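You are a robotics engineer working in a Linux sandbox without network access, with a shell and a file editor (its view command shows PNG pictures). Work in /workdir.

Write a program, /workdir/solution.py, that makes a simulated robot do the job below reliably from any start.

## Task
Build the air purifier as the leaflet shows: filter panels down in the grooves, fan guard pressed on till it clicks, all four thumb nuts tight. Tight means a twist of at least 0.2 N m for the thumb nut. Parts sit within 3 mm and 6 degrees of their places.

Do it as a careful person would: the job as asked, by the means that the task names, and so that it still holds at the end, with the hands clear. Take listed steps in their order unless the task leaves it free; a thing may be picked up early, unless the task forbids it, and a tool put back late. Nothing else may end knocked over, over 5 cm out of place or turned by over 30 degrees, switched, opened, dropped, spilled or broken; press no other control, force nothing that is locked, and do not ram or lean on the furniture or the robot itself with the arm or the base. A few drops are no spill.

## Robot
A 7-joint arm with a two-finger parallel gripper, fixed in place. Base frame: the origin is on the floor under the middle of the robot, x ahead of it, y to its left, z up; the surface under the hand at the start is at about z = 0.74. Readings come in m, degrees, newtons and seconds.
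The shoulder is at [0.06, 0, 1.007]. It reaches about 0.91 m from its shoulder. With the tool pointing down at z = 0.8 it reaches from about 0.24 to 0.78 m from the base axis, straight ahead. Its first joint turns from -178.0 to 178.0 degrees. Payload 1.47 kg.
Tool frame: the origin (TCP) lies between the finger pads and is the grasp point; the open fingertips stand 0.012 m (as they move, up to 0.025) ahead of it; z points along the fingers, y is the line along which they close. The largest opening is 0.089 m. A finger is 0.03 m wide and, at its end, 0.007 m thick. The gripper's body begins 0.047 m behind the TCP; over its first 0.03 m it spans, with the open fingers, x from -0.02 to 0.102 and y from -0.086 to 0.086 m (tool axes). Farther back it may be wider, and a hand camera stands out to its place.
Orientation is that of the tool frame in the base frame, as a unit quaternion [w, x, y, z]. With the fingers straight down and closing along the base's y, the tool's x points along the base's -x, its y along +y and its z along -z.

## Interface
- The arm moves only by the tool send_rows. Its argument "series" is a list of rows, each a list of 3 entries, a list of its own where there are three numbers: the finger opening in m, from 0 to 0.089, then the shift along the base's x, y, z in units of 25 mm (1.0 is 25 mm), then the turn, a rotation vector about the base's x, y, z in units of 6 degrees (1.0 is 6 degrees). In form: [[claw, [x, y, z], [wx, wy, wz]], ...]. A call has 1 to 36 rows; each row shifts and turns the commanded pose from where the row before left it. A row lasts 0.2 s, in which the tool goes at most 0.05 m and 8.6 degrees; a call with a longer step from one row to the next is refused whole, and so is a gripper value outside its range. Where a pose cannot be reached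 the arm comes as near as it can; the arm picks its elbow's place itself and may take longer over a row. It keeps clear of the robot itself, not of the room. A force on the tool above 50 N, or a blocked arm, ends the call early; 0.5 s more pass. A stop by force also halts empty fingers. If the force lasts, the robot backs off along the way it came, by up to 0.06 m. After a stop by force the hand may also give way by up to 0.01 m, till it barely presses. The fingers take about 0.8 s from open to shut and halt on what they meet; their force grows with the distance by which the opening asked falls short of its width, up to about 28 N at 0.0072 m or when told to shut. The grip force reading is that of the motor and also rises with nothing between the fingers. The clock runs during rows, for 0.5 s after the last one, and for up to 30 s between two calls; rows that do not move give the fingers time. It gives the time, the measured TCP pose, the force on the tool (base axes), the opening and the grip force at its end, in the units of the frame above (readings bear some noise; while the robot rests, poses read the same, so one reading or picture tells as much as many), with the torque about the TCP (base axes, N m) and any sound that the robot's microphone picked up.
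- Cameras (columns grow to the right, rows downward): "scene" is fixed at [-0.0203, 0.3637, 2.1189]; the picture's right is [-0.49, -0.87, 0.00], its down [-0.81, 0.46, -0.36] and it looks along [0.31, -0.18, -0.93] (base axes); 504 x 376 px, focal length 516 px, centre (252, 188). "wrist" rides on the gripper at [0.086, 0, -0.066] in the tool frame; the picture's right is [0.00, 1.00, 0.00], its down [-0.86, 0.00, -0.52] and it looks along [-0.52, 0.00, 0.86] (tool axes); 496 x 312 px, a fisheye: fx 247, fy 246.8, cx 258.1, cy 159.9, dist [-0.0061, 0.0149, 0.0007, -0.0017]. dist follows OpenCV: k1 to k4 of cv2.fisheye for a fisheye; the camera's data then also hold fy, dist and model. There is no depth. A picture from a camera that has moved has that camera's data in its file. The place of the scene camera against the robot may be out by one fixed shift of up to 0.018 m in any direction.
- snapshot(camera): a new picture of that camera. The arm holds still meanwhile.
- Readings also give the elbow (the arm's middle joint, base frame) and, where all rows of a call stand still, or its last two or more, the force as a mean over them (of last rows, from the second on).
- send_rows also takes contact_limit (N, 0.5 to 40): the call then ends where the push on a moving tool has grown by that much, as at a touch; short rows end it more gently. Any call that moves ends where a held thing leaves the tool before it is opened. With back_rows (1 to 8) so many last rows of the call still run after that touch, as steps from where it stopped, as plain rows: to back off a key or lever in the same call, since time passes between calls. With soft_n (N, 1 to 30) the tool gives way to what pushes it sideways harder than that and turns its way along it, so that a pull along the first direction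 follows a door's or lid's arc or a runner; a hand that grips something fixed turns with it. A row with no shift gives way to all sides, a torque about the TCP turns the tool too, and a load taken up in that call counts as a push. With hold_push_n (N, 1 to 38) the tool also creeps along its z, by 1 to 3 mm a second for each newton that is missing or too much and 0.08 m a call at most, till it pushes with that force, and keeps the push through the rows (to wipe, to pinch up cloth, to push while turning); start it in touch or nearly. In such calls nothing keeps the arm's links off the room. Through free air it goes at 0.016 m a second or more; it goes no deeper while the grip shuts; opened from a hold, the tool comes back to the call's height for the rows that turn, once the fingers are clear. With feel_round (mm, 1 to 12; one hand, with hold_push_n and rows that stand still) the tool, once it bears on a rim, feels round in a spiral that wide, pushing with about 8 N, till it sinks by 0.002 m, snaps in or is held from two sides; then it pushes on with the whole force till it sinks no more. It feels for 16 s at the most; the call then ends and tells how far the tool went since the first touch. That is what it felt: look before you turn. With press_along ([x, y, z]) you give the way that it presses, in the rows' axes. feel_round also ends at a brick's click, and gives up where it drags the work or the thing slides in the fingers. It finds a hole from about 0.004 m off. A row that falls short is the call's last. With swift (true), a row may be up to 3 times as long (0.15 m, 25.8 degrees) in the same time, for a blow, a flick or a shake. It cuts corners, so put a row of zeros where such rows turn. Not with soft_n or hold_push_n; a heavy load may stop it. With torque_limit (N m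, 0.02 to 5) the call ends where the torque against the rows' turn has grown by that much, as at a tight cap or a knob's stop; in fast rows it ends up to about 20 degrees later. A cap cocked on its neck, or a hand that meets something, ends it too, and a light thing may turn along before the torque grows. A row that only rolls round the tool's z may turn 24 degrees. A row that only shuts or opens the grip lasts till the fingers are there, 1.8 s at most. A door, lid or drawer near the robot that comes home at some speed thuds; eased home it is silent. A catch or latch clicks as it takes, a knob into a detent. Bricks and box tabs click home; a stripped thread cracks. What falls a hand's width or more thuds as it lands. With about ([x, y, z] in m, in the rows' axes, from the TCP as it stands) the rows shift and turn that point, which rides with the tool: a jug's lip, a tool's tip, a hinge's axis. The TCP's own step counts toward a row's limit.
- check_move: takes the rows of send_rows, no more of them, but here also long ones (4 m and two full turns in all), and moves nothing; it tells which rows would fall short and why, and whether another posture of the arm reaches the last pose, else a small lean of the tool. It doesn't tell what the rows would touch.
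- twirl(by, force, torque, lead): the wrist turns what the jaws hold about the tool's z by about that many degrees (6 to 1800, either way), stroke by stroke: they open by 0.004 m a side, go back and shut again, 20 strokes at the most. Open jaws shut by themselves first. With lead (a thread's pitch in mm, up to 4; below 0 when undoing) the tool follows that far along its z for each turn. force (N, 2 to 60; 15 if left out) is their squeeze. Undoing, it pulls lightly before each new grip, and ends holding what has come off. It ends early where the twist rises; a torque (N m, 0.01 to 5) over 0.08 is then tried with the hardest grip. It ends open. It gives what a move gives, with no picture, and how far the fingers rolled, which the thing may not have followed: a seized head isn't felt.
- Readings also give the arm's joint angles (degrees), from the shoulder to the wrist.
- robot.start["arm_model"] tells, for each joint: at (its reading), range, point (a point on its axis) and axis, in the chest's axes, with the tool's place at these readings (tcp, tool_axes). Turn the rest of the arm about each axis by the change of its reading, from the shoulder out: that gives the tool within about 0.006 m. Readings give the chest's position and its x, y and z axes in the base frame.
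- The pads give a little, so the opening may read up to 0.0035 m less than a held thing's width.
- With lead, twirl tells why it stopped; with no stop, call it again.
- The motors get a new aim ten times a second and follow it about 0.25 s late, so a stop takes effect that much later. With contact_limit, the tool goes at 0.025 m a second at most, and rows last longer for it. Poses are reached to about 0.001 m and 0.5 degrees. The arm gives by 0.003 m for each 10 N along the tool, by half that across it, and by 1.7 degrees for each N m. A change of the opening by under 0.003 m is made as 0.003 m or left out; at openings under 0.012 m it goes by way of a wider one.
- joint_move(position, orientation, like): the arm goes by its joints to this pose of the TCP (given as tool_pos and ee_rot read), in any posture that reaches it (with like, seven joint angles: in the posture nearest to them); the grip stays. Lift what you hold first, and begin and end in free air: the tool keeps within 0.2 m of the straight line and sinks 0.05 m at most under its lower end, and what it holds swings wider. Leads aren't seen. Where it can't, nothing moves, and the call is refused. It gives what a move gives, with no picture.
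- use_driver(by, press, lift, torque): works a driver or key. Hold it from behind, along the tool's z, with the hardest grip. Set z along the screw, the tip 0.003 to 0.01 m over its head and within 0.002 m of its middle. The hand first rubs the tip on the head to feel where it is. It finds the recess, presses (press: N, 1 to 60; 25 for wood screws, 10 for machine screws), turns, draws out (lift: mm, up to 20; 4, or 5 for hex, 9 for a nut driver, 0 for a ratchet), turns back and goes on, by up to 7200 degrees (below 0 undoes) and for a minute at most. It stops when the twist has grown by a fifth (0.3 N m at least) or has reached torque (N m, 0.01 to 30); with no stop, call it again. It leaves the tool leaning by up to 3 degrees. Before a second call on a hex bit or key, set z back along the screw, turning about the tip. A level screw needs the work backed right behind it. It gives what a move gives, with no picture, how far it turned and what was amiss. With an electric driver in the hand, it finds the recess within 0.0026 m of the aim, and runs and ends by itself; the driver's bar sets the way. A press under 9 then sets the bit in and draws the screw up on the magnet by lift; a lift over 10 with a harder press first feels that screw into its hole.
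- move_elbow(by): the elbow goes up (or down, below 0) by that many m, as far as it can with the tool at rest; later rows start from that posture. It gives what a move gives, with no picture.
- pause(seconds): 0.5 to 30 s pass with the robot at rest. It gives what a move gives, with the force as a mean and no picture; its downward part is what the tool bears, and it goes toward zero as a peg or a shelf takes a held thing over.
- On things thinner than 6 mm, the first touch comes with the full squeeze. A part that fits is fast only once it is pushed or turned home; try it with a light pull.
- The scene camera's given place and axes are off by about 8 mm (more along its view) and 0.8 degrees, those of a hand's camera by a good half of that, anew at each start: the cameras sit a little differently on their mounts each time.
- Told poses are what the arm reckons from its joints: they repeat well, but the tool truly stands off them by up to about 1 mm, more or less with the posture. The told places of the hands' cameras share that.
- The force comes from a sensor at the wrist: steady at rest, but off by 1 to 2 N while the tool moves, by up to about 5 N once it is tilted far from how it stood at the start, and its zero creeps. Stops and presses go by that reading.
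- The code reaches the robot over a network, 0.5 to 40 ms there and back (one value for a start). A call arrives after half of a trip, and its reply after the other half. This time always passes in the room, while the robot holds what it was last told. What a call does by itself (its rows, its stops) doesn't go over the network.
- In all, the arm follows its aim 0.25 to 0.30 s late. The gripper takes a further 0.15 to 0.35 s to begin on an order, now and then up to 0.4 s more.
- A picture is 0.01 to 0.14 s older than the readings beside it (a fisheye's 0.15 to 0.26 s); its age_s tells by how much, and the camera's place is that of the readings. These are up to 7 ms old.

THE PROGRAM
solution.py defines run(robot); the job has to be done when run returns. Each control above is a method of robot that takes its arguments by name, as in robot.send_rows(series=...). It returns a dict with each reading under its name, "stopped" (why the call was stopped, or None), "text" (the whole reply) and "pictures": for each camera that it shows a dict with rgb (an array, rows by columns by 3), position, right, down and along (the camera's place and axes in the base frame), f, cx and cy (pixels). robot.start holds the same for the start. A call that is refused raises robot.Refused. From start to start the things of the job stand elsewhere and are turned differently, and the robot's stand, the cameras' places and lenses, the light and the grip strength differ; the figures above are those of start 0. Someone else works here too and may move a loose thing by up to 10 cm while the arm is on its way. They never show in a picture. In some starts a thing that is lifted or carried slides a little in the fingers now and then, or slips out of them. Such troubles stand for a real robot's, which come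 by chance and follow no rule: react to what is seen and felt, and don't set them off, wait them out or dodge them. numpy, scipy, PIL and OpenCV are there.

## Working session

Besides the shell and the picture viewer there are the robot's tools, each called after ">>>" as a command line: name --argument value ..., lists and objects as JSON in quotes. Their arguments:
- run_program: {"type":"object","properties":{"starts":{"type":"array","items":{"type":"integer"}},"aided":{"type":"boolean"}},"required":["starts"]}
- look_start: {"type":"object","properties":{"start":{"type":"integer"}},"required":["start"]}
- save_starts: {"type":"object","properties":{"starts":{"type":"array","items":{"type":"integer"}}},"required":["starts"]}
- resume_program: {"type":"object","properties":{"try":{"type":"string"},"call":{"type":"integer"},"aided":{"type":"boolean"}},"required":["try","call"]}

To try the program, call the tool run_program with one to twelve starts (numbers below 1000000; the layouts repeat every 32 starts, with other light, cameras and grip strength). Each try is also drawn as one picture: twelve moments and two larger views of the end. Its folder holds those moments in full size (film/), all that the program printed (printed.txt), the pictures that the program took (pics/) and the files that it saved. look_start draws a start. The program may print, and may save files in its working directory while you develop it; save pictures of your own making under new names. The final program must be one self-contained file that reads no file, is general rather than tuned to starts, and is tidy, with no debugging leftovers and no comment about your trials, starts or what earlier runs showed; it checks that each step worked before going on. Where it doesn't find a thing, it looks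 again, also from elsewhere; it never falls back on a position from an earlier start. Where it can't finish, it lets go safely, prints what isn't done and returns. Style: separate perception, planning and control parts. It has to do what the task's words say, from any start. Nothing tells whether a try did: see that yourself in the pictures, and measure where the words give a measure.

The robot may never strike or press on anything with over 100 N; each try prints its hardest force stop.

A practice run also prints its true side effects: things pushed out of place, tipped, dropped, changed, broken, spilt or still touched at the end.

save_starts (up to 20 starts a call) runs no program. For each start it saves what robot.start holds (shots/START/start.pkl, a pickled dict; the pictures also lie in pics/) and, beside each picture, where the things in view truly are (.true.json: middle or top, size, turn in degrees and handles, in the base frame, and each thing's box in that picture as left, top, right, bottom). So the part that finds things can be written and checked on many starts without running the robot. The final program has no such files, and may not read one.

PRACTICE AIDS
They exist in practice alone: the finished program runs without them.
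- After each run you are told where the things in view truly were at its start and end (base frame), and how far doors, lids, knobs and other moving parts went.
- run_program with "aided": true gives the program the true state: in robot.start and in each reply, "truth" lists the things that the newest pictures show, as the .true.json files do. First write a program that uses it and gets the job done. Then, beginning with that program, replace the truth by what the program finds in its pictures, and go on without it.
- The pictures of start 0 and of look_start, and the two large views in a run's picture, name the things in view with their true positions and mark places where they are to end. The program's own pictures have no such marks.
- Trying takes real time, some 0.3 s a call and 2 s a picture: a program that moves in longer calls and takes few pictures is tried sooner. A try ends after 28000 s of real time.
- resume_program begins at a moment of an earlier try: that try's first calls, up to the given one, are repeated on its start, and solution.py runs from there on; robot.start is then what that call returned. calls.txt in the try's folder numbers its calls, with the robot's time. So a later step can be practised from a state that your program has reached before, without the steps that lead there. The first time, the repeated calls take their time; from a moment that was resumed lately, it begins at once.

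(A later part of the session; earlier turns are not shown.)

```bash
cd /workdir; cat src/10_geometry* src/20_shapes*
```

```text
"""Assembles the air purifier: posts, filter panels, fan deck, fan, guard and thumb nuts."""
import re
from functools import lru_cache
from itertools import product

import cv2
import numpy as np
from scipy import ndimage
from scipy.linalg import block_diag
from scipy.spatial.transform import Rotation

MM = 0.001
EX, EY, EZ = np.eye(3)


# ======================================================================================
# Geometry
# ======================================================================================

def pose(position=(0, 0, 0), rotation=None):
    """A 4 x 4 pose from a position and a rotation matrix."""
    matrix = np.eye(4)
    matrix[:3, 3] = position
    if rotation is not None:
        matrix[:3, :3] = rotation
    return matrix


def turn(vector):
    return Rotation.from_rotvec(np.asarray(vector, float)).as_matrix()


def rotvec(rotation):
    return Rotation.from_matrix(rotation[:3, :3]).as_rotvec()


def upright(x, y, z, yaw=0.0):
    """The pose of a thing that stands upright, turned by yaw degrees."""
    return pose((x, y, z), turn(EZ * np.radians(yaw)))


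def shifted(matrix, offset):
    return pose(matrix[:3, 3] + offset, matrix[:3, :3])


def inverse(matrix):
    return np.linalg.inv(matrix)


def apply(matrix, points):
    return np.asarray(points, float) @ matrix[:3, :3].T + matrix[:3, 3]


def yaw_of(matrix):
    return np.degrees(np.arctan2(matrix[1, 0], matrix[0, 0]))


def tilt_of(matrix):
    return np.degrees(np.arccos(np.clip(matrix[2, 2], -1, 1)))


def azimuth(point):
    return np.degrees(np.arctan2(point[1], point[0]))


def heading(yaw):
    return np.array([np.cos(np.radians(yaw)), np.sin(np.radians(yaw)), 0.0])


def wrap(angle, period=360.0):
    return (angle + period / 2) % period - period / 2


def unit(vectors):
    return vectors / np.maximum(np.linalg.norm(vectors, axis=-1, keepdims=True), 1e-12)


def gap(a, b):
    """The level distance between two points."""
    return float(np.hypot(a[0] - b[0], a[1] - b[1]))


# ======================================================================================
# Models of the parts (mm; the origin is the middle of a part's foot)
# ======================================================================================

DARK, TEAL, WHITE, GOLD, STEEL, CREASE = range(6)      # how a face looks; a crease may not show at all


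class Shape:
    """Solids that hide what lies behind them, and edges that can be found in a picture.

    An edge sample holds its point, its tangent, the normal of the face that it borders,
    the way out of that face, the face's look, and the depth of the side face beyond it
    (0: the edge counts only as an outline; infinite: it is painted on).
    """

    def __init__(self, look):
        self.look = look
        self.boxes, self.tubes, self.walls, self.samples = [], [], [], []

    def box(self, low, high):
        self.boxes.append((np.minimum(low, high) * MM, np.maximum(low, high) * MM))

    def tube(self, outer, z0, z1, inner=0.0, at=(0, 0), look=None, count=0):
        self.tubes.append(np.array([*at, inner, outer, z0, z1]) * MM)
        if count:
            self.walls.append((self.tubes[-1], self.look if look is None else look, count))

    def edge(self, start, end, face, out, count, look=None, side=0.0):
        start, end = np.array(start, float), np.array(end, float)
        for share in (np.arange(count) + 1.0) / (count + 1.0):
            self._sample(start + share * (end - start), unit(end - start), face, out, look, side)

    def rim(self, radius, z, count, face="top", at=(0, 0), look=None, side=0.0):
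        """A circle that borders a top, a hole in a top, or the upper or lower end of a wall."""
        for angle in (np.arange(count) + 0.5) * 360.0 / count:
            radial = heading(angle)
            normal, out = {"top": (EZ, radial), "hole": (EZ, -radial),
                           "foot": (radial, -EZ), "brim": (radial, EZ)}[face]
            self._sample(np.array([*at, z]) + radius * radial, np.cross(EZ, radial), normal, out, look, side)

    def block(self, low, high, step, look=None, axes=(0, 1, 2), solid=True):
        """A box with those of its edges that run along the given axes."""
        low, high = np.minimum(low, high).astype(float), np.maximum(low, high).astype(float)
        if solid:
            self.box(low, high)
        for along in axes:
            for face, out in (((along + 1) % 3, (along + 2) % 3), ((along + 2) % 3, (along + 1) % 3)):
                for up, over in ((1, 1), (1, -1), (-1, 1), (-1, -1)):
                    start = low.copy()
                    start[face] = (high if up > 0 else low)[face]
                    start[out] = (high if over > 0 else low)[out]
                    end = start.copy()
                    end[along] = high[along]
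                    count = max(1, int(round((high - low)[along] / step)))
                    self.edge(start, end, up * np.eye(3)[face], over * np.eye(3)[out], count, look)

    def plate(self, half, z0, z1, count):
        """A square plate with the outline of its top."""
        self.box((-half, -half, z0), (half, half, z1))
        for angle in range(0, 360, 90):
            out, along = heading(angle), heading(angle + 90)
            middle = half * out + z1 * EZ
            self.edge(middle - half * along, middle + half * along, EZ, out, count, side=z1 - z0)

    def _sample(self, point, tangent, face, out, look, side):
        self.samples.append([*(point * MM), *tangent, *face, *out, self.look if look is None else look, side * MM])

    def finish(self):
        self.samples = np.array(self.samples, float).reshape(-1, 14)
        self.low = np.array([b[0] for b in self.boxes]).reshape(-1, 3)
        self.high = np.array([b[1] for b in self.boxes]).reshape(-1, 3)
        self.tubes = np.array(self.tubes, float).reshape(-1, 6)
        x, y, _, r, z0, z1 = self.tubes.T
        corners = np.vstack([self.low, self.high, np.c_[x - r, y - r, z0], np.c_[x + r, y + r, z1]])
        self.extent = corners.min(0), corners.max(0)
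        self.middle = (self.extent[0] + self.extent[1]) / 2
        self.radius = np.linalg.norm(self.extent[1] - self.middle)
        return self

    def edges_from(self, eye):
        """All edge samples, with the outlines of round walls as seen from the eye."""
        rows = [self.samples]
        for (x, y, _, radius, z0, z1), look, count in self.walls:
            away = eye[:2] - (x, y)
            distance = np.hypot(*away)
            if distance < 1.2 * radius:
                continue
            for sign in (1, -1):
                out = heading(azimuth(away) + sign * np.degrees(np.arccos(radius / distance)))
                face = np.cross(out, EZ) * sign
                for z in z0 + (z1 - z0) * (np.arange(count) + 1.0) / (count + 1.0):
                    rows.append([[*(np.array([x, y, z]) + radius * out), *EZ, *face, *out, look, -1.0]])
        return np.vstack(rows)

    def first_hit(self, eye, rays):
        """How far along each ray, in lengths of that ray, the first solid lies."""
        rays = np.where(np.abs(rays) < 1e-9, 1e-9, rays)[:, None, :]
        a, b = (self.low - eye) / rays, (self.high - eye) / rays
        enter, leave = np.minimum(a, b).max(2), np.maximum(a, b).min(2)
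        hits = [np.where((enter < leave) & (enter > 0), enter, np.inf)]
        if len(self.tubes):
            a, b = (self.tubes[:, 4] - eye[2]) / rays[..., 2], (self.tubes[:, 5] - eye[2]) / rays[..., 2]
            offset = eye[:2] - self.tubes[:, :2]
            speed = (rays[..., :2] ** 2).sum(2)
            nearest = -(rays[..., :2] * offset).sum(2) / speed
            miss = (offset ** 2).sum(1) - nearest ** 2 * speed
            inner, outer = (np.sqrt(np.maximum(self.tubes[:, k] ** 2 - miss, 0) / speed) for k in (2, 3))
            enter = np.maximum(np.minimum(a, b), nearest - outer)
            leave = np.minimum(np.maximum(a, b), nearest + outer)
            enter = np.where(np.abs(enter - nearest) < inner, nearest + inner, enter)
            hits.append(np.where((enter < leave) & (enter > 0), enter, np.inf))
        return np.hstack(hits).min(1)


CORNERS = ((1, 1), (-1, 1), (-1, -1), (1, -1))
ROD_AT = 66.0


def base_shape():
    shape = Shape(WHITE)
    shape.plate(83.5, 0, 23.4, 36)
    for at in ROD_AT * np.array(CORNERS):
        shape.block((*(at - 3.85), 23.4), (*(at + 3.85), 113), 11, STEEL, axes=(2,))
        shape.tube(3.0, 113, 133.5, at=at, look=STEEL, count=5)
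    return shape.finish()


def post_shape():
    """A square core with a bore, and four ribs with the grooves between them."""
    shape = Shape(DARK)
    half, groove, core, bore, height = 13.85, 6.7, 8.8, 5.7, 90.1
    shape.block((-core, -core, 0), (core, core, height), 4, axes=(0, 1))
    for x, y in CORNERS:
        shape.block((x * groove, y * groove, 0), (x * half, y * half, height), 3.4, axes=(0, 1))
        shape.block((x * groove, y * groove, 0), (x * half, y * half, height), 6, axes=(2,), solid=False)
    for angle, (end, way) in product(range(0, 360, 90), ((height * EZ, EZ), (0 * EZ, -EZ))):
        out, along = heading(angle), heading(angle + 90)
        for depth, a, b, count, side in ((half, -half, -groove, 3, 7), (half, groove, half, 3, 7), (core, -groove, groove, 5, 4)):
            shape.edge(end + depth * out + a * along, end + depth * out + b * along, out, way, count, CREASE, side)
        shape.edge(end + bore * out - 5 * along, end + bore * out + 5 * along, way, -out, 4, CREASE, 10)
    return shape.finish()


def panel_shape():
    shape = Shape(TEAL)
    x, y, height = 56.0, 5.8, 88.75
    shape.block((-x, -y, 0), (x, y, height), 4.2)
    for sign, (z, way) in product((1, -1), ((height, EZ), (0, -EZ))):
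        shape.edge((sign * x, -y, z), (sign * x, y, z), way, sign * EX, 8, CREASE, height)
    return shape.finish()


def deck_shape():
    shape = Shape(WHITE)
    shape.plate(83.8, 0, 8, 36)
    shape.tube(48.7, 8, 29.2, inner=45)
    shape.rim(45, 29.2, 48, "hole", look=CREASE, side=22)
    shape.rim(48.7, 29.2, 48, "top", look=CREASE, side=22)
    for at in ROD_AT * np.array(CORNERS):
        shape.rim(3.85, 8, 12, "hole", at=at, side=np.inf)
    return shape.finish()


def fan_shape():
    shape = Shape(DARK)
    shape.tube(44, 0, 17, count=3)
    shape.tube(16, 17, 33.3)
    shape.rim(44, 17, 60)
    shape.rim(44, 0, 60, "foot")
    shape.rim(10.9, 33.3, 48, look=GOLD, side=np.inf)
    return shape.finish()


def guard_shape():
    shape = Shape(TEAL)
    shape.tube(53.1, 0, 38.4, count=6)
    shape.tube(15, 38.4, 50.6)
    shape.rim(53.1, 38.4, 72)
    shape.rim(53.1, 0, 72, "foot")
    shape.rim(53.1, 38.4, 72, "brim", look=CREASE, side=3)
    shape.rim(15, 50.6, 30, look=CREASE, side=14)
    return shape.finish()


def nut_shape():
    """A knob with a brass insert, and a boss under it."""
    shape = Shape(DARK)
    shape.tube(13.3, 4.7, 16, count=2)
    shape.tube(8, 0, 4.7)
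    shape.rim(13.3, 16, 30)
    shape.rim(13.3, 16, 30, "brim", look=CREASE, side=11)
    shape.rim(13.3, 4.7, 30, "foot")
    shape.rim(5.5, 16, 20, look=GOLD, side=np.inf)
    shape.rim(3.3, 16, 12, "hole", look=CREASE, side=6)
    return shape.finish()


def leaflet_shape():
    """A board that leans back along x."""
    shape = Shape(WHITE)
    foot, top, half = np.array([0.0, 0.0, 5.0]), np.array([148.0, 0.0, 265.0]), 210.0 * EY
    up = unit(top - foot)
    for low in np.arange(0, 1, 0.05):
        shape.box(foot + low * (top - foot) - half + 6 * EX, foot + (low + 0.05) * (top - foot) + half + 6 * EX)
    for start, end, out in ((foot - half, foot + half, -up), (top - half, top + half, up),
                            (foot - half, top - half, -EY), (foot + half, top + half, EY)):
        shape.edge(start, end, np.cross(up, EY), out, 30, side=np.inf)
    return shape.finish()


def rack_shape():
    """The piece of the rack in which one panel stands."""
    shape = Shape(WHITE)
    shape.box((-60, -34, -10), (60, 34, 18))
    return shape.finish()


def fingertip_reach(opening):
    """How far the fingertips stand ahead of the TCP; the fingers swing on 55 mm links."""
    return np.sqrt(0.055 ** 2 - (opening / 2 - 0.009) ** 2) - 0.030


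def hand_shape(opening):
    """The fingers and the gripper's body in the tool's frame, with the outline of the fingers' ends."""
    shape = Shape(DARK)
    half, tip = opening / 2 / MM, (fingertip_reach(opening) / MM - 1.45) * EZ
    for way in (EY, -EY):
        inner, outer, near, far = tip + half * way, tip + (half + 7.9) * way, 15 * EX, -14.55 * EX
        shape.box(inner + far, outer + near - 17 * EZ)
        shape.box(inner - 15.5 * EX - 17 * EZ, outer + 4 * way + 15.5 * EX - 45 * EZ)
        shape.box(inner + 2 * way - 18 * EX - 45 * EZ, outer + 14 * way + 18 * EX - 80 * EZ)
        shape.box(outer + 14 * way - 18 * EX - 52 * EZ, outer + 34 * way + 18 * EX - 80 * EZ)
        shape.edge(inner + near + 1.5 * way, outer + near - 1.5 * way, EX, EZ, 4)
        shape.edge(inner + 0.8 * near, inner + 0.8 * far, -way, EZ, 8)
        shape.edge(inner + far - 3 * EZ, inner + far - 16 * EZ, -way, -EX, 6)
        shape.edge(outer + near - 2 * EZ, outer + near - 14 * EZ, EX, way, 6)
    shape.box((-40, -60, -200), (40, 60, -55))
    return shape.finish()


SHAPES = {"base": base_shape(), "post": post_shape(), "panel": panel_shape(), "deck": deck_shape(),
          "fan": fan_shape(), "guard": guard_shape(), "nut": nut_shape(), "leaflet": leaflet_shape(),
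          "rack": rack_shape()}

# The places of the parts on the base.
PLATE_TOP, POST_TOP, DECK_TOP = 25 * MM, 115 * MM, 123 * MM
SEATS = {
    "post": [upright(*ROD_AT * MM * np.array(corner), PLATE_TOP) for corner in CORNERS],
    "panel": [upright(*ROD_AT * MM * heading(yaw)[:2], PLATE_TOP, yaw + 90) for yaw in range(0, 360, 90)],
    "deck": [upright(0, 0, POST_TOP)],
    "fan": [upright(0, 0, DECK_TOP + 2 * MM)],
    "guard": [upright(0, 0, DECK_TOP + 2 * MM)],
    "nut": [upright(*ROD_AT * MM * np.array(corner), DECK_TOP) for corner in CORNERS],
}
# How far over its seat a part first meets what takes it, and how far over it stays until it is pressed or screwed.
ENTRY = {"post": 0.109, "panel": 0.090, "deck": 0.019, "fan": 0.020, "guard": 0.020, "nut": 0.011}
RESTS_AT = {"post": 0.0, "panel": 0.0, "deck": 0.0, "fan": 0.0, "guard": 0.001, "nut": 0.0055}
SYMMETRY = {"post": 90, "panel": 180, "deck": 90, "fan": 30, "guard": 30, "nut": 30}      # turns that leave it the same
ROUND = ("fan", "guard", "nut")


class Part:
    """A thing and its pose in the base frame. Once it is built in, it has the number of its seat."""

    def __init__(self, kind, matrix, shape=None):
        self.kind, self.pose, self.shape = kind, matrix, shape or SHAPES[kind]
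        self.seat = None

    @property
    def position(self):
        return self.pose[:3, 3]

    @property
    def middle(self):
        return apply(self.pose, self.shape.middle)

    @property
    def corners(self):
        return apply(self.pose, list(product(*zip(*self.shape.extent))))

    def at(self, matrix):
        return Part(self.kind, matrix, self.shape)

    def twins(self):
        """Its pose, and for a part that is the same both ways up also that turned over."""
        turned_over = self.pose @ pose(2 * self.shape.middle * EZ, turn(np.pi * EX))
        return [self.pose, turned_over] if self.kind in ("post", "panel") else [self.pose]
```

```bash
cd /workdir; cat src/30_vision* src/35_fit* src/40_find*
```

```text
# ======================================================================================
# Perception: pictures, and fitting the models' edges to them
# ======================================================================================

# What tells each look from its surroundings: one or two sets of weights on log red, green and blue,
# scaled so that a step of 1 counts as an edge. Against its own shadow a dark part shows by its cooler colour.
LOOK_WEIGHTS = np.array([[[-2.0, -1.75, -1.25], [-6.0, -2.0, 7.0]],
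                         [[-6.2, 3.1, 3.1]] * 2,
                         [[-11.0, 0.0, 20.0]] * 2,
                         [[6.7, 1.3, -4.7]] * 2,
                         [[0, 0, 0]] * 2, [[0, 0, 0]] * 2])
ANY_STEP = np.array([0, 0, 0, 0, 8.4, 6.5])      # the same for looks that show by a step of any colour
GAMMA = 2.2                                      # blur is even on both sides of an edge only in linear light


class Mount:
    """Where the wrist camera is said to sit on the tool, and how it truly sits off that."""

    def __init__(self, told):
        self.told = told
        self.error = np.eye(4)


class View:
    """A picture from the wrist camera, with the hand and what it held at that time."""

    def __init__(self, picture, mount, opening):
        self.rgb = np.asarray(picture["rgb"], np.float32)
        self.size = np.array(self.rgb.shape[1::-1])
        self.focal = np.array([picture["f"], picture["fy"]])
        self.centre, self.bend = np.array([picture["cx"], picture["cy"]]), picture["dist"]
        self.told, self.mount = camera_pose(picture), mount
        self.tool = self.told @ inverse(mount.told)
        self.carried = [Part("hand", self.tool, hand_shape(opening))]

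    @property
    def camera(self):
        return self.told @ self.mount.error

    def pixels(self, local):
        """The pixels of points given in the camera's frame."""
        x, z = local[..., :2], local[..., 2:]
        radius = np.maximum(np.linalg.norm(x, axis=-1, keepdims=True), 1e-12)
        angle = np.minimum(np.arctan2(radius, z), 1.4)
        square, (k1, k2, k3, k4) = angle ** 2, self.bend
        angle = angle * (1 + square * (k1 + square * (k2 + square * (k3 + square * k4))))
        return self.centre + self.focal * x / radius * angle

    def project(self, points):
        return self.pixels(apply(inverse(self.camera), points))

    def rays(self, pixels):
        """Unit lines of sight through the pixels, in the base frame."""
        flat = (pixels - self.centre) / self.focal
        bent = np.linalg.norm(flat, axis=-1, keepdims=True)
        angles = np.linspace(0, 1.35, 200)
        radii = (self.pixels(np.column_stack([np.sin(angles), 0 * angles, np.cos(angles)])) - self.centre)[:, 0]
        angle = np.interp(bent, radii / self.focal[0], angles)
        return np.concatenate([unit(flat) * np.sin(angle), np.cos(angle)], -1) @ self.camera[:3, :3].T

    def shows(self, pixels, margin=0.0):
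        inside = ((pixels >= margin) & (pixels <= self.size - 1 - margin)).all(-1)
        return inside & (np.linalg.norm((pixels - self.centre) / self.focal, axis=-1) < 1.02 - margin / self.focal[0])

    def sees(self, point):
        """Whether the point is in the picture and not behind the hand."""
        return bool(self.shows(self.project(point), 8)) and all(self.first_hit(part, point[None]) > 1 for part in self.carried)

    def read(self, image, pixels):
        """The image's values at a two-dimensional array of pixels."""
        return cv2.remap(image, pixels.astype(np.float32), None, cv2.INTER_LINEAR, borderMode=cv2.BORDER_REPLICATE)

    def first_hit(self, part, points):
        """Where the part lies on the lines of sight through the points; 1 is at the point."""
        into = inverse(part.pose)
        eye = apply(into, self.camera[:3, 3])
        rays = apply(into, points) - eye
        hits = np.full(len(points), np.inf)
        near = np.linalg.norm(np.cross(unit(rays), part.shape.middle - eye), axis=1) < part.shape.radius
        if near.any():
            hits[near] = part.shape.first_hit(eye, rays[near])
        return hits


def camera_pose(picture):
    axes = np.column_stack([picture["right"], picture["down"], picture["along"]])
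    return pose(picture["position"], Rotation.from_matrix(axes).as_matrix())


def visible_edges(view, part, others, margin=4.0):
    """The part's edge samples that the view should show: points, pixels, outward normals, looks."""
    place, eye = part.pose, view.camera[:3, 3]
    rows = part.shape.edges_from(apply(inverse(place), eye))
    points = apply(place, rows[:, :3])
    tangent, face, out = (rows[:, k:k + 3] @ place[:3, :3].T for k in (3, 6, 9))
    look, side = rows[:, 12].astype(int), rows[:, 13]
    sight, distance = unit(eye - points), np.linalg.norm(eye - points, axis=1)
    pixel_size = distance / view.focal[0]
    crease = (side >= 0) & ((out * sight).sum(1) > 0)
    across = unit(np.cross(tangent, sight))
    across *= np.sign((across * out).sum(1) + 1e-12)[:, None]
    side_width = np.minimum(side, 1.0) * np.abs((across * face).sum(1)) / pixel_size
    pixels = view.project(points)
    keep = ((face * sight).sum(1) > 0) & (~crease | (side_width > 2.5)) & view.shows(pixels, margin)
    keep &= np.linalg.norm(np.cross(tangent, sight), axis=1) > 0.25
    points, tangent, face, across, look, side, pixels, pixel_size = (
        a[keep] for a in (points, tangent, face, across, look, side, pixels, pixel_size))
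    beyond, within = (points + across * pixel_size[:, None] * k for k in (2.5, -2.0))
    keep = view.first_hit(part, points + face * 0.2 * MM) > 0.999
    keep &= (side > 0) | np.isinf(view.first_hit(part, beyond)) | (look >= STEEL)
    for other in [*others, *view.carried]:
        if other is not part:
            hit = view.first_hit(other, beyond)
            keep &= (view.first_hit(other, within) > 0.99) & (hit > 0.99)
            if other.shape.look != WHITE:
                keep &= np.isinf(hit) | (look != other.shape.look)
    points, tangent, across, look, pixels = (a[keep] for a in (points, tangent, across, look, pixels))
    along = unit(view.project(points + 0.1 * MM * tangent) - pixels)
    normals = np.column_stack([along[:, 1], -along[:, 0]])
    normals *= np.sign((normals * (view.project(points + 0.1 * MM * across) - pixels)).sum(1))[:, None]
    return points, pixels, normals, look


def find_edges(view, pixels, normals, look, reach):
    """Searches across each sample for an edge of its look: the offsets in pixels, and which were found."""
    if not len(pixels):
        return np.zeros(0), np.zeros(0, bool)
    offsets = np.arange(-2 * (reach + 4), 2 * (reach + 4) + 1) * 0.5
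    along = np.column_stack([-normals[:, 1], normals[:, 0]])
    line = pixels[:, None] + offsets[None, :, None] * normals[:, None]
    colour = sum(view.read(view.rgb, line + k * along[:, None]) for k in (-1.0, 0.0, 1.0)) / 3
    step = -ndimage.gaussian_filter1d(np.log(colour + 12.0), 2.0, axis=1, order=1) * 6.0
    strength = np.einsum("nsc,nkc->nsk", step, LOOK_WEIGHTS[look]).max(2) + ANY_STEP[look, None] * np.linalg.norm(step, axis=2)
    peak = (strength >= np.roll(strength, 1, 1)) & (strength >= np.roll(strength, -1, 1))
    peak &= (np.abs(offsets) <= reach + 0.5) & (strength > 1)
    merit = np.where(peak, np.sqrt(np.abs(strength)) * np.exp(-0.5 * (offsets / reach) ** 2), 0)
    best, rows = np.clip(merit.argmax(1), 6, len(offsets) - 7), np.arange(len(pixels))
    colour = colour ** GAMMA
    contrast = unit(colour[rows, best - 4] - colour[rows, best + 4])
    slope = -ndimage.gaussian_filter1d(np.einsum("nsc,nc->ns", colour, contrast), 1.6, axis=1, order=1)
    window = best[:, None] + np.arange(-3, 4)
    best = window[rows, slope[rows[:, None], window].argmax(1)]
    before, top, after = (slope[rows, best + k] for k in (-1, 0, 1))
    fraction = np.clip(0.5 * (before - after) / np.minimum(before - 2 * top + after, -1e-6), -1, 1)
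    return offsets[best] + 0.5 * fraction, merit.max(1) > 0



# How far a pose may be from its guess, along and about two level axes and the upright one (m, radians).
ON_TABLE = np.array([0.05, 0.05, 1e-5, 1e-5, 1e-5, 0.5])
NEAR_BY = np.array([0.004, 0.004, 0.0007, 1e-5, 1e-5, 0.05])
UP_OR_DOWN = np.array([0.0001, 0.0001, 0.005, 1e-5, 1e-5, 1e-5])
ANYHOW = np.array([0.01, 0.01, 0.01, 0.3, 0.3, 0.3])
MOUNT_SPREAD = np.array([0.005, 0.005, 0.008, 0.01, 0.01, 0.01])
PIXEL_NOISE = 0.6


class Sighting:
    """The edges found for one part in one view, each a line on which a model point should lie."""

    def __init__(self, view, part, others, reach):
        self.view, self.part = view, part
        points, pixels, normals, look = visible_edges(view, part, others)
        offsets, found = find_edges(view, pixels, normals, look, reach)
        self.expected = int((found | (look != CREASE)).sum())
        self.points = apply(inverse(part.pose), points[found])
        self.normals = normals[found]
        self.targets = pixels[found] + offsets[found, None] * self.normals

    def errors(self):
        return ((self.view.project(apply(self.part.pose, self.points)) - self.targets) * self.normals).sum(1)

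    def linearised(self, pivot):
        """The errors in pixels, and their slopes by a motion about the pivot and by the camera's mount."""
        into, points = inverse(self.view.camera), apply(self.part.pose, self.points)
        local = apply(into, points)
        pixels = self.view.pixels(local)
        slope = np.column_stack([((self.view.pixels(local + 1e-6 * axis) - pixels) * self.normals).sum(1) * 1e6
                                 for axis in np.eye(3)])
        outer = slope @ into[:3, :3]
        outer = outer * (self.part.kind != "hand")
        slopes = np.hstack([outer, np.cross(points - pivot, outer), -slope, -np.cross(local, slope)])
        return ((pixels - self.targets) * self.normals).sum(1), slopes


def robust_weights(errors, scale):
    return np.maximum(1 - (errors / scale) ** 2, 0) ** 2 / PIXEL_NOISE ** 2


class Fit:
    """Moves some parts as one body, and the camera's mount if given, till the models lie on the pictures' edges.

    The fingers, which ride with the camera, fix the mount at the distance of a held part.
    agreement is the share of the expected edges that then lie where the models have them;
    doubt is how loosely those edges fix the body's place on the table (m).
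    """

    def __init__(self, body, views, others=(), reaches=(6, 4, 2, 2), spread=ON_TABLE, about=None, mount=None):
        scene = [*body, *(other for other in others if other not in body)]
        about = pose(body[0].position) if about is None else about
        axes = block_diag(about[:3, :3], about[:3, :3], np.eye(6))
        stiffness = axes @ np.diag(np.r_[spread, MOUNT_SPREAD if mount else np.full(6, 1e-7)] ** -2.0) @ axes.T
        if body[0].kind in ROUND:
            stiffness[3:6, 3:6] += 1e10 * np.outer(body[0].pose[:3, 2], body[0].pose[:3, 2])
        pivot, moved = about[:3, 3], np.zeros(12)
        for reach in reaches:
            sightings = [Sighting(view, part, scene, reach) for part in body for view in views]
            fingers = [Sighting(view, view.carried[0], (), reach) for view in views if mount and reach <= 8]
            for scale in (1.5 * reach, reach, max(0.7 * reach, 1.2)):
                normal, gradient = stiffness.copy(), stiffness @ moved
                for errors, slopes in (sighting.linearised(pivot) for sighting in sightings + fingers if len(sighting.points)):
                    weighted = slopes * robust_weights(errors, scale)[:, None]
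                    normal += weighted.T @ slopes
                    gradient += weighted.T @ errors
                change = -np.linalg.solve(normal, gradient)
                motion = pose(pivot + change[:3], turn(change[3:6])) @ pose(-pivot)
                pivot, moved = pivot + change[:3], moved + change
                for part in body:
                    part.pose = motion @ part.pose
                if mount:
                    mount.error = mount.error @ pose(change[6:9], turn(change[9:]))
        self.agreeing = sum(int((np.abs(sighting.errors()) < 1.2).sum()) for sighting in sightings)
        self.expected = sum(sighting.expected for sighting in sightings)
        self.agreement = self.agreeing / max(self.expected, 12)
        variances = np.diag(np.linalg.inv(normal[np.ix_([0, 1, 5], [0, 1, 5])]))
        self.doubt = float(np.sqrt(variances @ (1, 1, body[0].shape.radius ** 2)))

# ======================================================================================
# Perception: finding the parts on the table
# ======================================================================================

TABLE = 0.740
RACK = 0.010          # the panels stand this high in their rack
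CELL = 0.003


def ramp(values, low, high):
    return np.clip((values - low) / (high - low), 0, 1)


TAN = 3      # the colour class after dark, teal and white


def tones(view):
    """The lightness, warmth and greenness of each pixel."""
    log = np.log(cv2.GaussianBlur(view.rgb, (0, 0), 0.7) + 12.0)
    return log.mean(2), log[..., 0] - log[..., 2], log[..., 1] - log[..., 0]


class Palette:
    """Tells colours apart against the table, which is the warmest of the large bright surfaces."""

    def __init__(self):
        self.samples, self.table = [], 0.0

    def learn(self, view):
        light, warmth, _ = tones(view)
        self.samples.append(warmth[light > np.median(light)][::17])
        self.table = np.percentile(np.concatenate(self.samples), 80)

    def classes(self, view):
        """How dark, teal, white and tan each pixel is."""
        light, warmth, green = tones(view)
        table = (np.abs(warmth - self.table + 0.02) < 0.1) & (light > np.percentile(light, 40))
        if table.mean() < 0.02:
            return np.zeros((*light.shape, 4), np.float32)
        light, cool = light - np.median(light[table]), np.median(warmth[table]) - warmth
        green = green - np.median(green[table])
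        teal = ramp((cool + green) / 2, 0.33, 0.5) * ramp(green, 0.18, 0.28)
        dark = np.maximum(ramp(-light, 0.9, 1.2), ramp(-light, 0.3, 0.6) * ramp(cool, 0.1, 0.2)) * (1 - teal)
        white = ramp(cool, 0.07, 0.16) * ramp(light, -0.75, -0.45) * (1 - teal)
        tan = ramp(-cool, -0.16, -0.08) * ramp(light, -1.0, -0.7)
        return np.dstack([dark, teal, white, tan]).astype(np.float32)

    def table_shows(self, view, points):
        """Whether the view shows table, or teal parts on it, at a good part of the points."""
        classes = view.read(self.classes(view), view.project(points)[None])[0]
        return (classes[:, TAN] + classes[:, TEAL])[[view.sees(point) for point in points]].sum() > 0.15 * len(points)


def depth_map(view, parts):
    """The distance to the given parts at every other pixel."""
    pixels = np.stack(np.meshgrid(np.arange(0, view.size[0], 2), np.arange(0, view.size[1], 2)), -1)
    points = view.camera[:3, 3] + view.rays(pixels.reshape(-1, 2))
    depth = np.min([view.first_hit(part, points) for part in parts], axis=0)
    return cv2.erode(np.minimum(depth, 9).reshape(pixels.shape[:2]).astype(np.float32), np.ones((3, 3)))


class Atlas:
    """The views' colour classes, laid onto level planes where no known part hides them."""

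    def __init__(self, views, palette, low, high):
        self.views, self.low = views, np.asarray(low[:2], float)
        self.coarse = np.ceil((np.asarray(high[:2]) - self.low) / (4 * CELL)).astype(int)
        self.classes = [palette.classes(view) for view in views]
        self.depths = [depth_map(view, view.carried) for view in views]
        self.known, self.layers = [], {}

    def add(self, parts):
        if parts:
            self.known += parts
            self.depths = [np.minimum(depth, depth_map(view, parts)) for view, depth in zip(self.views, self.depths)]
            self.layers = {}

    def layer(self, z):
        if z not in self.layers:
            x, y = np.meshgrid(*(self.low[k] + (4 * np.arange(self.coarse[k]) + 1.5) * CELL for k in (0, 1)))
            points, total, seen = np.dstack([x, y, np.full_like(x, z)]), 0.0, 0.0
            for view, classes, depth in zip(self.views, self.classes, self.depths):
                distance = np.linalg.norm(points - view.camera[:3, 3], axis=2)
                grid = cv2.resize(np.dstack([view.project(points), distance]).astype(np.float32), None, fx=4, fy=4)
                pixels, distance = grid[..., :2], grid[..., 2]
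                weight = (view.shows(pixels, 2) & (view.read(depth, pixels / 2) > distance)) * (0.5 / distance) ** 3
                total, seen = total + view.read(classes, pixels) * weight[..., None], seen + weight
            self.layers[z] = (total / np.maximum(seen, 0.25)[..., None]).astype(np.float32)
        return self.layers[z]

    def scores(self, terms, size, yaw, floor):
        """How well a pattern fits at each cell. A term is a class, its sign, a height and a region."""
        steps = np.arange(-int(size / MM / 3), int(size / MM / 3) + 1) * CELL / MM
        u, v = np.meshgrid(steps, steps)
        c, s = heading(yaw)[:2]
        result = 1.0
        for look, present, z, region in terms:
            kernel = region(c * u + s * v, c * v - s * u).astype(np.float32)
            share = cv2.filter2D(np.ascontiguousarray(self.layer(floor + z * MM)[..., look]), -1, kernel / kernel.sum(),
                                 borderType=cv2.BORDER_CONSTANT)
            result = result * np.clip(share if present else 1 - share, 0, 1)
        return result

    def candidates(self, kind, count, floor):
        size, yaws, terms = PATTERNS[kind]
        best, best_yaw = -1.0, 0.0
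        for yaw in yaws:
            score = self.scores(terms, size, yaw, floor)
            best, best_yaw = np.maximum(best, score), np.where(score > best, yaw, best_yaw)
        peaks = np.argwhere((best == ndimage.maximum_filter(best, 9)) & (best > 0.04))
        peaks = sorted(peaks, key=lambda cell: -best[tuple(cell)])[:count]
        return [(best[row, column], upright(*(self.low + CELL * np.array([column, row])), floor, best_yaw[row, column]))
                for row, column in peaks]


def ring(inner, outer):
    return lambda x, y: (np.hypot(x, y) >= inner) & (np.hypot(x, y) <= outer)


def frame(inner, outer):
    return lambda x, y: (np.maximum(abs(x), abs(y)) >= inner) & (np.maximum(abs(x), abs(y)) <= outer)


def bars(x0, x1, y0, y1, at=0):
    return lambda x, y: (abs(x - at) >= x0) & (abs(x - at) <= x1) & (abs(y) >= y0) & (abs(y) <= y1)


# For each kind: the pattern's half size (m), the yaws to try, and its terms.
PATTERNS = {
    "base": (0.15, range(0, 90, 6), [(WHITE, True, 23, frame(70, 82)), (WHITE, True, 23, ring(0, 30)),
                                     (WHITE, False, 23, frame(90, 102)), (TAN, True, 10, frame(94, 110))]),
    "deck": (0.15, range(0, 90, 6), [(WHITE, True, 8, frame(70, 82)), (WHITE, False, 8, ring(0, 24)),
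                                     (WHITE, False, 8, frame(88, 100)), (DARK, False, 8, frame(88, 100))]),
    "leaflet": (0.27, range(-90, 130, 5), [(WHITE, True, 20, bars(0, 6, 0, 205, 9)),
                                           (WHITE, True, 110, bars(0, 6, 0, 205, 60)),
                                           (WHITE, False, 5, bars(0, 8, 0, 205, -14)),
                                           (WHITE, False, 40, bars(0, 12, 216, 240, 20))]),
    "guard": (0.09, [0], [(TEAL, True, 25, ring(0, 50)), (TEAL, True, 37, ring(44, 53)), (TEAL, False, 25, ring(66, 84))]),
    "fan": (0.07, [0], [(DARK, True, 10, ring(18, 30)), (DARK, True, 10, ring(34, 42)), (DARK, False, 10, ring(52, 64)),
                        (TAN, True, 10, ring(52, 64))]),
    "panel": (0.07, range(0, 180, 5), [(TEAL, True, 88, bars(0, 54, 0, 4)), (TEAL, True, 88, bars(40, 54, 0, 4)),
                                       (TEAL, True, 45, bars(48, 55, 0, 4)), (TEAL, False, 88, bars(0, 40, 14, 22)),
                                       (TEAL, False, 88, bars(62, 70, 0, 4))]),
    "post": (0.04, [0], [(DARK, True, 10, ring(0, 11)), (DARK, True, 45, ring(0, 11)), (DARK, True, 82, ring(0, 11)),
                         (DARK, False, 82, ring(24, 34)), (TAN, True, 5, ring(24, 34))]),
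    "nut": (0.04, [0], [(DARK, True, 10, ring(5, 11)), (DARK, False, 10, ring(20, 28)), (TAN, True, 10, ring(20, 28))]),
}
FOOTPRINT = {"base": 0.08, "deck": 0.08, "guard": 0.05, "fan": 0.042, "panel": 0.012, "post": 0.013, "nut": 0.012,
             "leaflet": 0.0}
SPARE_GUESSES = {"post": 8, "nut": 24}
SURE = 0.92
GOOD = {"base": 0.45, "deck": 0.45, "guard": 0.45, "fan": 0.45, "panel": 0.45, "post": 0.6, "nut": 0.5, "leaflet": 0.3}


def nearest_views(views, part, count):
    """The views that show the part from nearest by."""
    showing = [view for view in views if view.sees(part.middle)]
    return sorted(showing, key=lambda view: np.linalg.norm(view.camera[:3, 3] - part.middle))[:count]


def settle(part, views, others, reaches=(8, 5, 3, 2)):
    """Fits a roughly placed part, a post from several turns, and tells how well it agrees."""
    trials = [part.at(part.pose @ upright(0, 0, 0, yaw)) for yaw in ((0, 30, 60) if part.kind == "post" else (0,))]
    agreements = [Fit([trial], views, others, reaches).agreement for trial in trials]
    part.pose = trials[np.argmax(agreements)].pose
    return max(agreements)


def apart(part, others):
    return all(gap(part.position, other.position) > FOOTPRINT[part.kind] + FOOTPRINT[other.kind] for other in others)


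def find(atlas, kind, count, floor=None, least=None):
    """Up to so many parts of the kind that the atlas does not know yet, checked by their edges; the surest first."""
    floor = TABLE + (RACK if kind == "panel" else 0) if floor is None else floor
    merits = {}
    for score, guess in atlas.candidates(kind, count + SPARE_GUESSES.get(kind, 4), floor):
        part, sure = Part(kind, guess), [other for other, merit in merits.items() if merit > SURE]
        if len(sure) >= count:
            break
        if apart(part, atlas.known + sure) and 0.15 < radius_of(part.position) < 1.0:
            agreement = settle(part, nearest_views(atlas.views, part, 4), atlas.known + sure)
            trace("   ", kind, score, agreement, part.position * 1000)  #dbg
            if agreement > (GOOD[kind] if least is None else least):
                merits[part] = agreement + 0.4 * score
    found = []
    for part in sorted(merits, key=merits.get, reverse=True):
        if apart(part, atlas.known + found):
            found.append(part)
    return found[:count]
```

```bash
cd /workdir; cat src/42_* src/45_* src/50_* 
```

```text
def find_anyhow(atlas, kind, count):
    return []


# ======================================================================================
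# Perception: keeping track of the parts
# ======================================================================================

COUNTS = {"base": 1, "leaflet": 1, "deck": 1, "guard": 1, "panel": 4, "fan": 1, "post": 4, "nut": 4}
# How a part may shift in the fingers: across the line along which they close, along it, and upward.
IN_FINGERS = {"panel": np.array([0.0005, 0.0001, 0.005, 1e-5, 0.03, 1e-5]),
              "deck": np.array([0.0005, 0.0005, 0.005, 0.04, 0.04, 0.01])}
IN_SEAT = np.array([0.0007, 0.0007, 0.005, 1e-5, 1e-5, 0.01])


class Scene:
    """The parts that stand on the table or are built in."""

    def __init__(self):
        self.parts, self.racks, self.places, self.palette = [], [], [], Palette()

    def all(self, kind):
        return [part for part in self.parts if part.kind == kind]

    def loose(self, kind=None):
        return [part for part in self.parts if part.seat is None and part.kind in SEATS and kind in (None, part.kind)]

    def missing(self, kind):
        return COUNTS[kind] - len(self.all(kind))

    @property
    def base(self):
        return self.all("base")[0]

    @property
    def assembly(self):
        return [self.base] + [part for part in self.parts if part.seat is not None]

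    def without(self, part):
        return [other for other in self.parts if other is not part]

    def free_seats(self, kind):
        taken = [part.seat for part in self.all(kind)]
        return {number: self.base.pose @ seat for number, seat in enumerate(SEATS[kind]) if number not in taken}

    def spots(self):
        """Points that must be table, since they lie among places where parts have stood."""
        hull = cv2.convexHull(np.array(self.places, np.float32))
        grid = product(np.arange(-0.3, 0.8, 0.025), np.arange(-0.7, 0.7, 0.025))
        return [np.array(spot) for spot in grid if cv2.pointPolygonTest(hull, spot, False) > 0] + self.places

    def take_in(self, views, low, high):
        """Checks the loose parts against the views, and looks in the area for those that are missing."""
        for part in self.loose():
            if self.confirm(part, nearest_views(views, part, 3)) is False:
                self.parts.remove(part)
        atlas = Atlas(views, self.palette, low, high)
        atlas.add(list(self.parts))
        for search in (self.find_standing, self.find_seated, self.find_fallen):
            for kind in COUNTS:
                if self.missing(kind):
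                    found = search(atlas, kind)[:self.missing(kind)]
                    atlas.add(found)
                    self.parts += found

    def find_standing(self, atlas, kind):
        found = find(atlas, kind, self.missing(kind))
        self.places += [part.position[:2] for part in found if kind != "leaflet"]
        self.racks += [Part("rack", part.pose) for part in found if kind == "panel"]
        return found

    def find_seated(self, atlas, kind):
        found = []
        for number, place in self.free_seats(kind).items() if kind in SEATS else ():
            part = Part(kind, shifted(place, RESTS_AT[kind] * EZ))
            if self.sits(part, nearest_views(atlas.views, part, 4), 0.62):
                part.seat = number
                found.append(part)
        return found

    def find_fallen(self, atlas, kind):
        return find_anyhow(atlas, kind, self.missing(kind)) if kind in SEATS else []

    def confirm(self, part, views, reaches=(6, 4, 2, 2)):
        """Corrects a part's place on the table by the views; False if it is not there, None if they do not tell."""
        trial = part.at(part.pose)
        fit = Fit([trial], views, self.without(part), reaches, ON_TABLE * (0.25, 0.25, 1, 1, 1, 0.4), pose(part.middle))
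        trace("  confirm", part.kind, fit.agreement, fit.expected, diff(trial.pose, part.pose), versus(trial))  #dbg
        if fit.expected < 20:
            return None
        if fit.agreement < 0.42:
            return False
        part.pose = trial.pose
        return True

    def sits(self, part, views, least=0.5):
        """Whether the views show the part in its pose, and not above it."""
        trials = [part.at(shifted(part.pose, rise * EZ)) for rise in (0.0, 0.004, 0.008)]
        fits = [Fit([trial], views, self.without(part), (4, 3, 2), IN_SEAT) for trial in trials]
        fit, trial = max(zip(fits, trials), key=lambda pair: pair[0].agreeing)
        trace("  sits", part.kind, fit.agreement, fit.expected, diff(trial.pose, part.pose), versus(trial))  #dbg
        return fit.agreement > least and trial.position[2] - part.position[2] < 0.003

    def fit_assembly(self, views, reaches=(6, 4, 2, 2), spread=NEAR_BY, motion=np.eye(4)):
        """Fits what is built so far as one body; returns the fit and the motion that it asks for."""
        copies = [part.at(motion @ part.pose) for part in self.assembly]
        lead = [part for part in copies if part.kind in ("deck", "guard")] or copies
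        others = copies + [part for part in self.parts if part not in self.assembly]
        before = lead[0].pose
        fit = Fit(lead, views, others, reaches, spread)
        trace("  assembly", fit.agreement, fit.expected, fit.doubt * 1000, diff(lead[0].pose, before), versus(lead[0]))  #dbg
        return fit, lead[0].pose @ inverse(before) @ motion

    def correct_assembly(self, views, doubt):
        """Corrects the pose of what is built so far if the views fix it that well, and tells so."""
        fit, motion = self.fit_assembly(views)
        return fit.doubt < doubt and self.move_assembly(fit, motion)

    def find_assembly(self, views):
        """Looks for what is built so far round its last place; tells whether it was found."""
        lead = ([part for part in self.assembly if part.kind == "deck"] or [self.base])[0]
        atlas = Atlas(views, self.palette, lead.position - 0.3, lead.position + 0.3)
        motions = [np.eye(4)]
        for _, guess in atlas.candidates(lead.kind, 5, lead.position[2]):
            turned = wrap(yaw_of(guess) - yaw_of(lead.pose), 90) + yaw_of(lead.pose)
            motions.append(upright(*guess[:3, 3], turned) @ inverse(lead.pose))
        fits = [self.fit_assembly(views, (14, 8, 5, 3, 2), ON_TABLE, motion) for motion in motions]
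        return self.move_assembly(*max(fits, key=lambda result: result[0].agreement))

    def move_assembly(self, fit, motion):
        if fit.agreement > 0.55:
            for part in self.assembly:
                part.pose = motion @ part.pose
        return fit.agreement > 0.55

    def fit_held(self, view):
        """The pose of the part in the hand, which may have slid down in the fingers."""
        held = view.carried[1]
        start, results = held.pose, []
        about = upright(*apply(view.tool, 0.015 * EZ), azimuth(view.tool[:3, 1]) - 90)
        for slide in (0.0, 0.003, 0.006, 0.009, 0.012):
            held.pose = shifted(start, -slide * EZ)
            fit = Fit([held], [view], self.parts, (5, 3, 2, 2), IN_FINGERS.get(held.kind, UP_OR_DOWN), about)
            moved = np.linalg.norm(held.pose[:3, 3] - start[:3, 3])
            results.append((fit.agreeing * (1 - 15 * moved), fit.agreement, held.pose))
            if fit.agreement > 0.8:
                break
        _, agreement, best = max(results, key=lambda result: result[0])
        held.pose = best if agreement > 0.45 else start
        trace("  held", len(results), agreement, fit.expected, diff(held.pose, start), versus(held))  #dbg
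        return held.pose

# ======================================================================================
# Planning: reach and paths
# ======================================================================================

SHOULDER = np.array([0.06, 0.0, 1.007])
WRIST_BACK, WRIST_SIDE = 0.247, 0.076      # the wrist's centre lies behind the TCP and off its axis
LONGEST, SHORTEST = 0.632, 0.125           # the span from shoulder to wrist that is used
WRIST_RANGE, LEAN_RANGE = 140.0, 72.0
DOWN = np.diag([-1.0, 1.0, -1.0])


def tool_down(position, yaw, lean=(0, 0, 0)):
    """The tool pointing down, turned by yaw and then leant by a rotation vector (radians)."""
    return pose(position, turn(lean) @ turn(EZ * np.radians(yaw)) @ DOWN)


def lean_of(tool):
    axis = np.cross(-EZ, tool[:3, 2])
    return unit(axis) * np.arctan2(np.linalg.norm(axis), -tool[2, 2])


def tool_yaw(tool):
    return yaw_of(turn(-lean_of(tool)) @ tool[:3, :3] @ DOWN)


def bearing(point):
    return azimuth(point[:2] - SHOULDER[:2])


def radius_of(point):
    return gap(point, SHOULDER)


def at_bearing(angle, radius, z):
    return np.array([*SHOULDER[:2], z]) + radius * heading(angle)


def wrist_angle(tool):
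    """How far the hand is turned from the middle of its range, where the camera is outermost."""
    return wrap(tool_yaw(tool) - bearing(tool[:3, 3]) - 180)


def wrist_centre(tool):
    axis = tool[:3, 2]
    flange = tool[:3, 3] - WRIST_BACK * axis
    return flange - WRIST_SIDE * unit(flange - SHOULDER - ((flange - SHOULDER) @ axis) * axis)


def span(tool):
    """The distance from the shoulder to the wrist's centre that the pose needs."""
    return float(np.linalg.norm(wrist_centre(tool) - SHOULDER))


def reachable(tool):
    return (-tool[2, 2] > np.cos(np.radians(LEAN_RANGE)) and SHORTEST < span(tool) < LONGEST
            and abs(wrist_angle(tool)) < WRIST_RANGE)


def drawn_in(tool):
    """The pose, moved toward the robot as far as the arm needs."""
    while span(tool) > LONGEST and radius_of(tool[:3, 3]) > 0.2:
        tool = shifted(tool, -0.003 * heading(bearing(tool[:3, 3])))
    return tool


def line(start, end, step=0.04, step_turn=8.0):
    """Poses on the straight way from start to end, without the start."""
    shift, rotation = end[:3, 3] - start[:3, 3], rotvec(end @ inverse(start))
    count = int(max(1, np.ceil(np.linalg.norm(shift) / step), np.ceil(np.degrees(np.linalg.norm(rotation)) / step_turn)))
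    return [pose(start[:3, 3] + share * shift, turn(share * rotation) @ start[:3, :3])
            for share in np.arange(1, count + 1) / count]


def nearest_between(start, end, tool):
    """The start pose, moved along the line toward the end as far as the tool has got."""
    way = unit(end[:3, 3] - start[:3, 3])
    return shifted(start, way * ((tool[:3, 3] - start[:3, 3]) @ way))


def arc(start, end, start_wrist):
    """Poses round the robot from start to end, the hand turning the way that its range allows."""
    a, b = (np.array([bearing(t[:3, 3]), radius_of(t[:3, 3]), t[2, 3], wrist, *lean_of(t)])
            for t, wrist in ((start, start_wrist), (end, wrist_angle(end))))
    change = b - a
    way = np.linalg.norm([np.radians(change[0]) * max(a[1], b[1]), change[1]])
    swing = np.hypot(change[0] + change[3], np.degrees(np.linalg.norm(change[4:])))
    count = int(max(1, np.ceil(way / 0.02), np.ceil(swing / 7.5)))
    states = [a + change * share for share in np.arange(1, count) / count]
    return [start, *(tool_down(at_bearing(*s[:3]), s[0] + s[3] + 180, s[4:]) for s in states), end]


def at_height(tool, height):
    return drawn_in(shifted(tool, (height - tool[2, 3]) * EZ))


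def lift(tool, start, end):
    """Poses over or under the tool's, from one height to another, without the first."""
    count = int(np.ceil(abs(end - start) / 0.02 - 1e-6))
    return [at_height(tool, height) for height in np.linspace(start, end, count + 1)[1:]]
```

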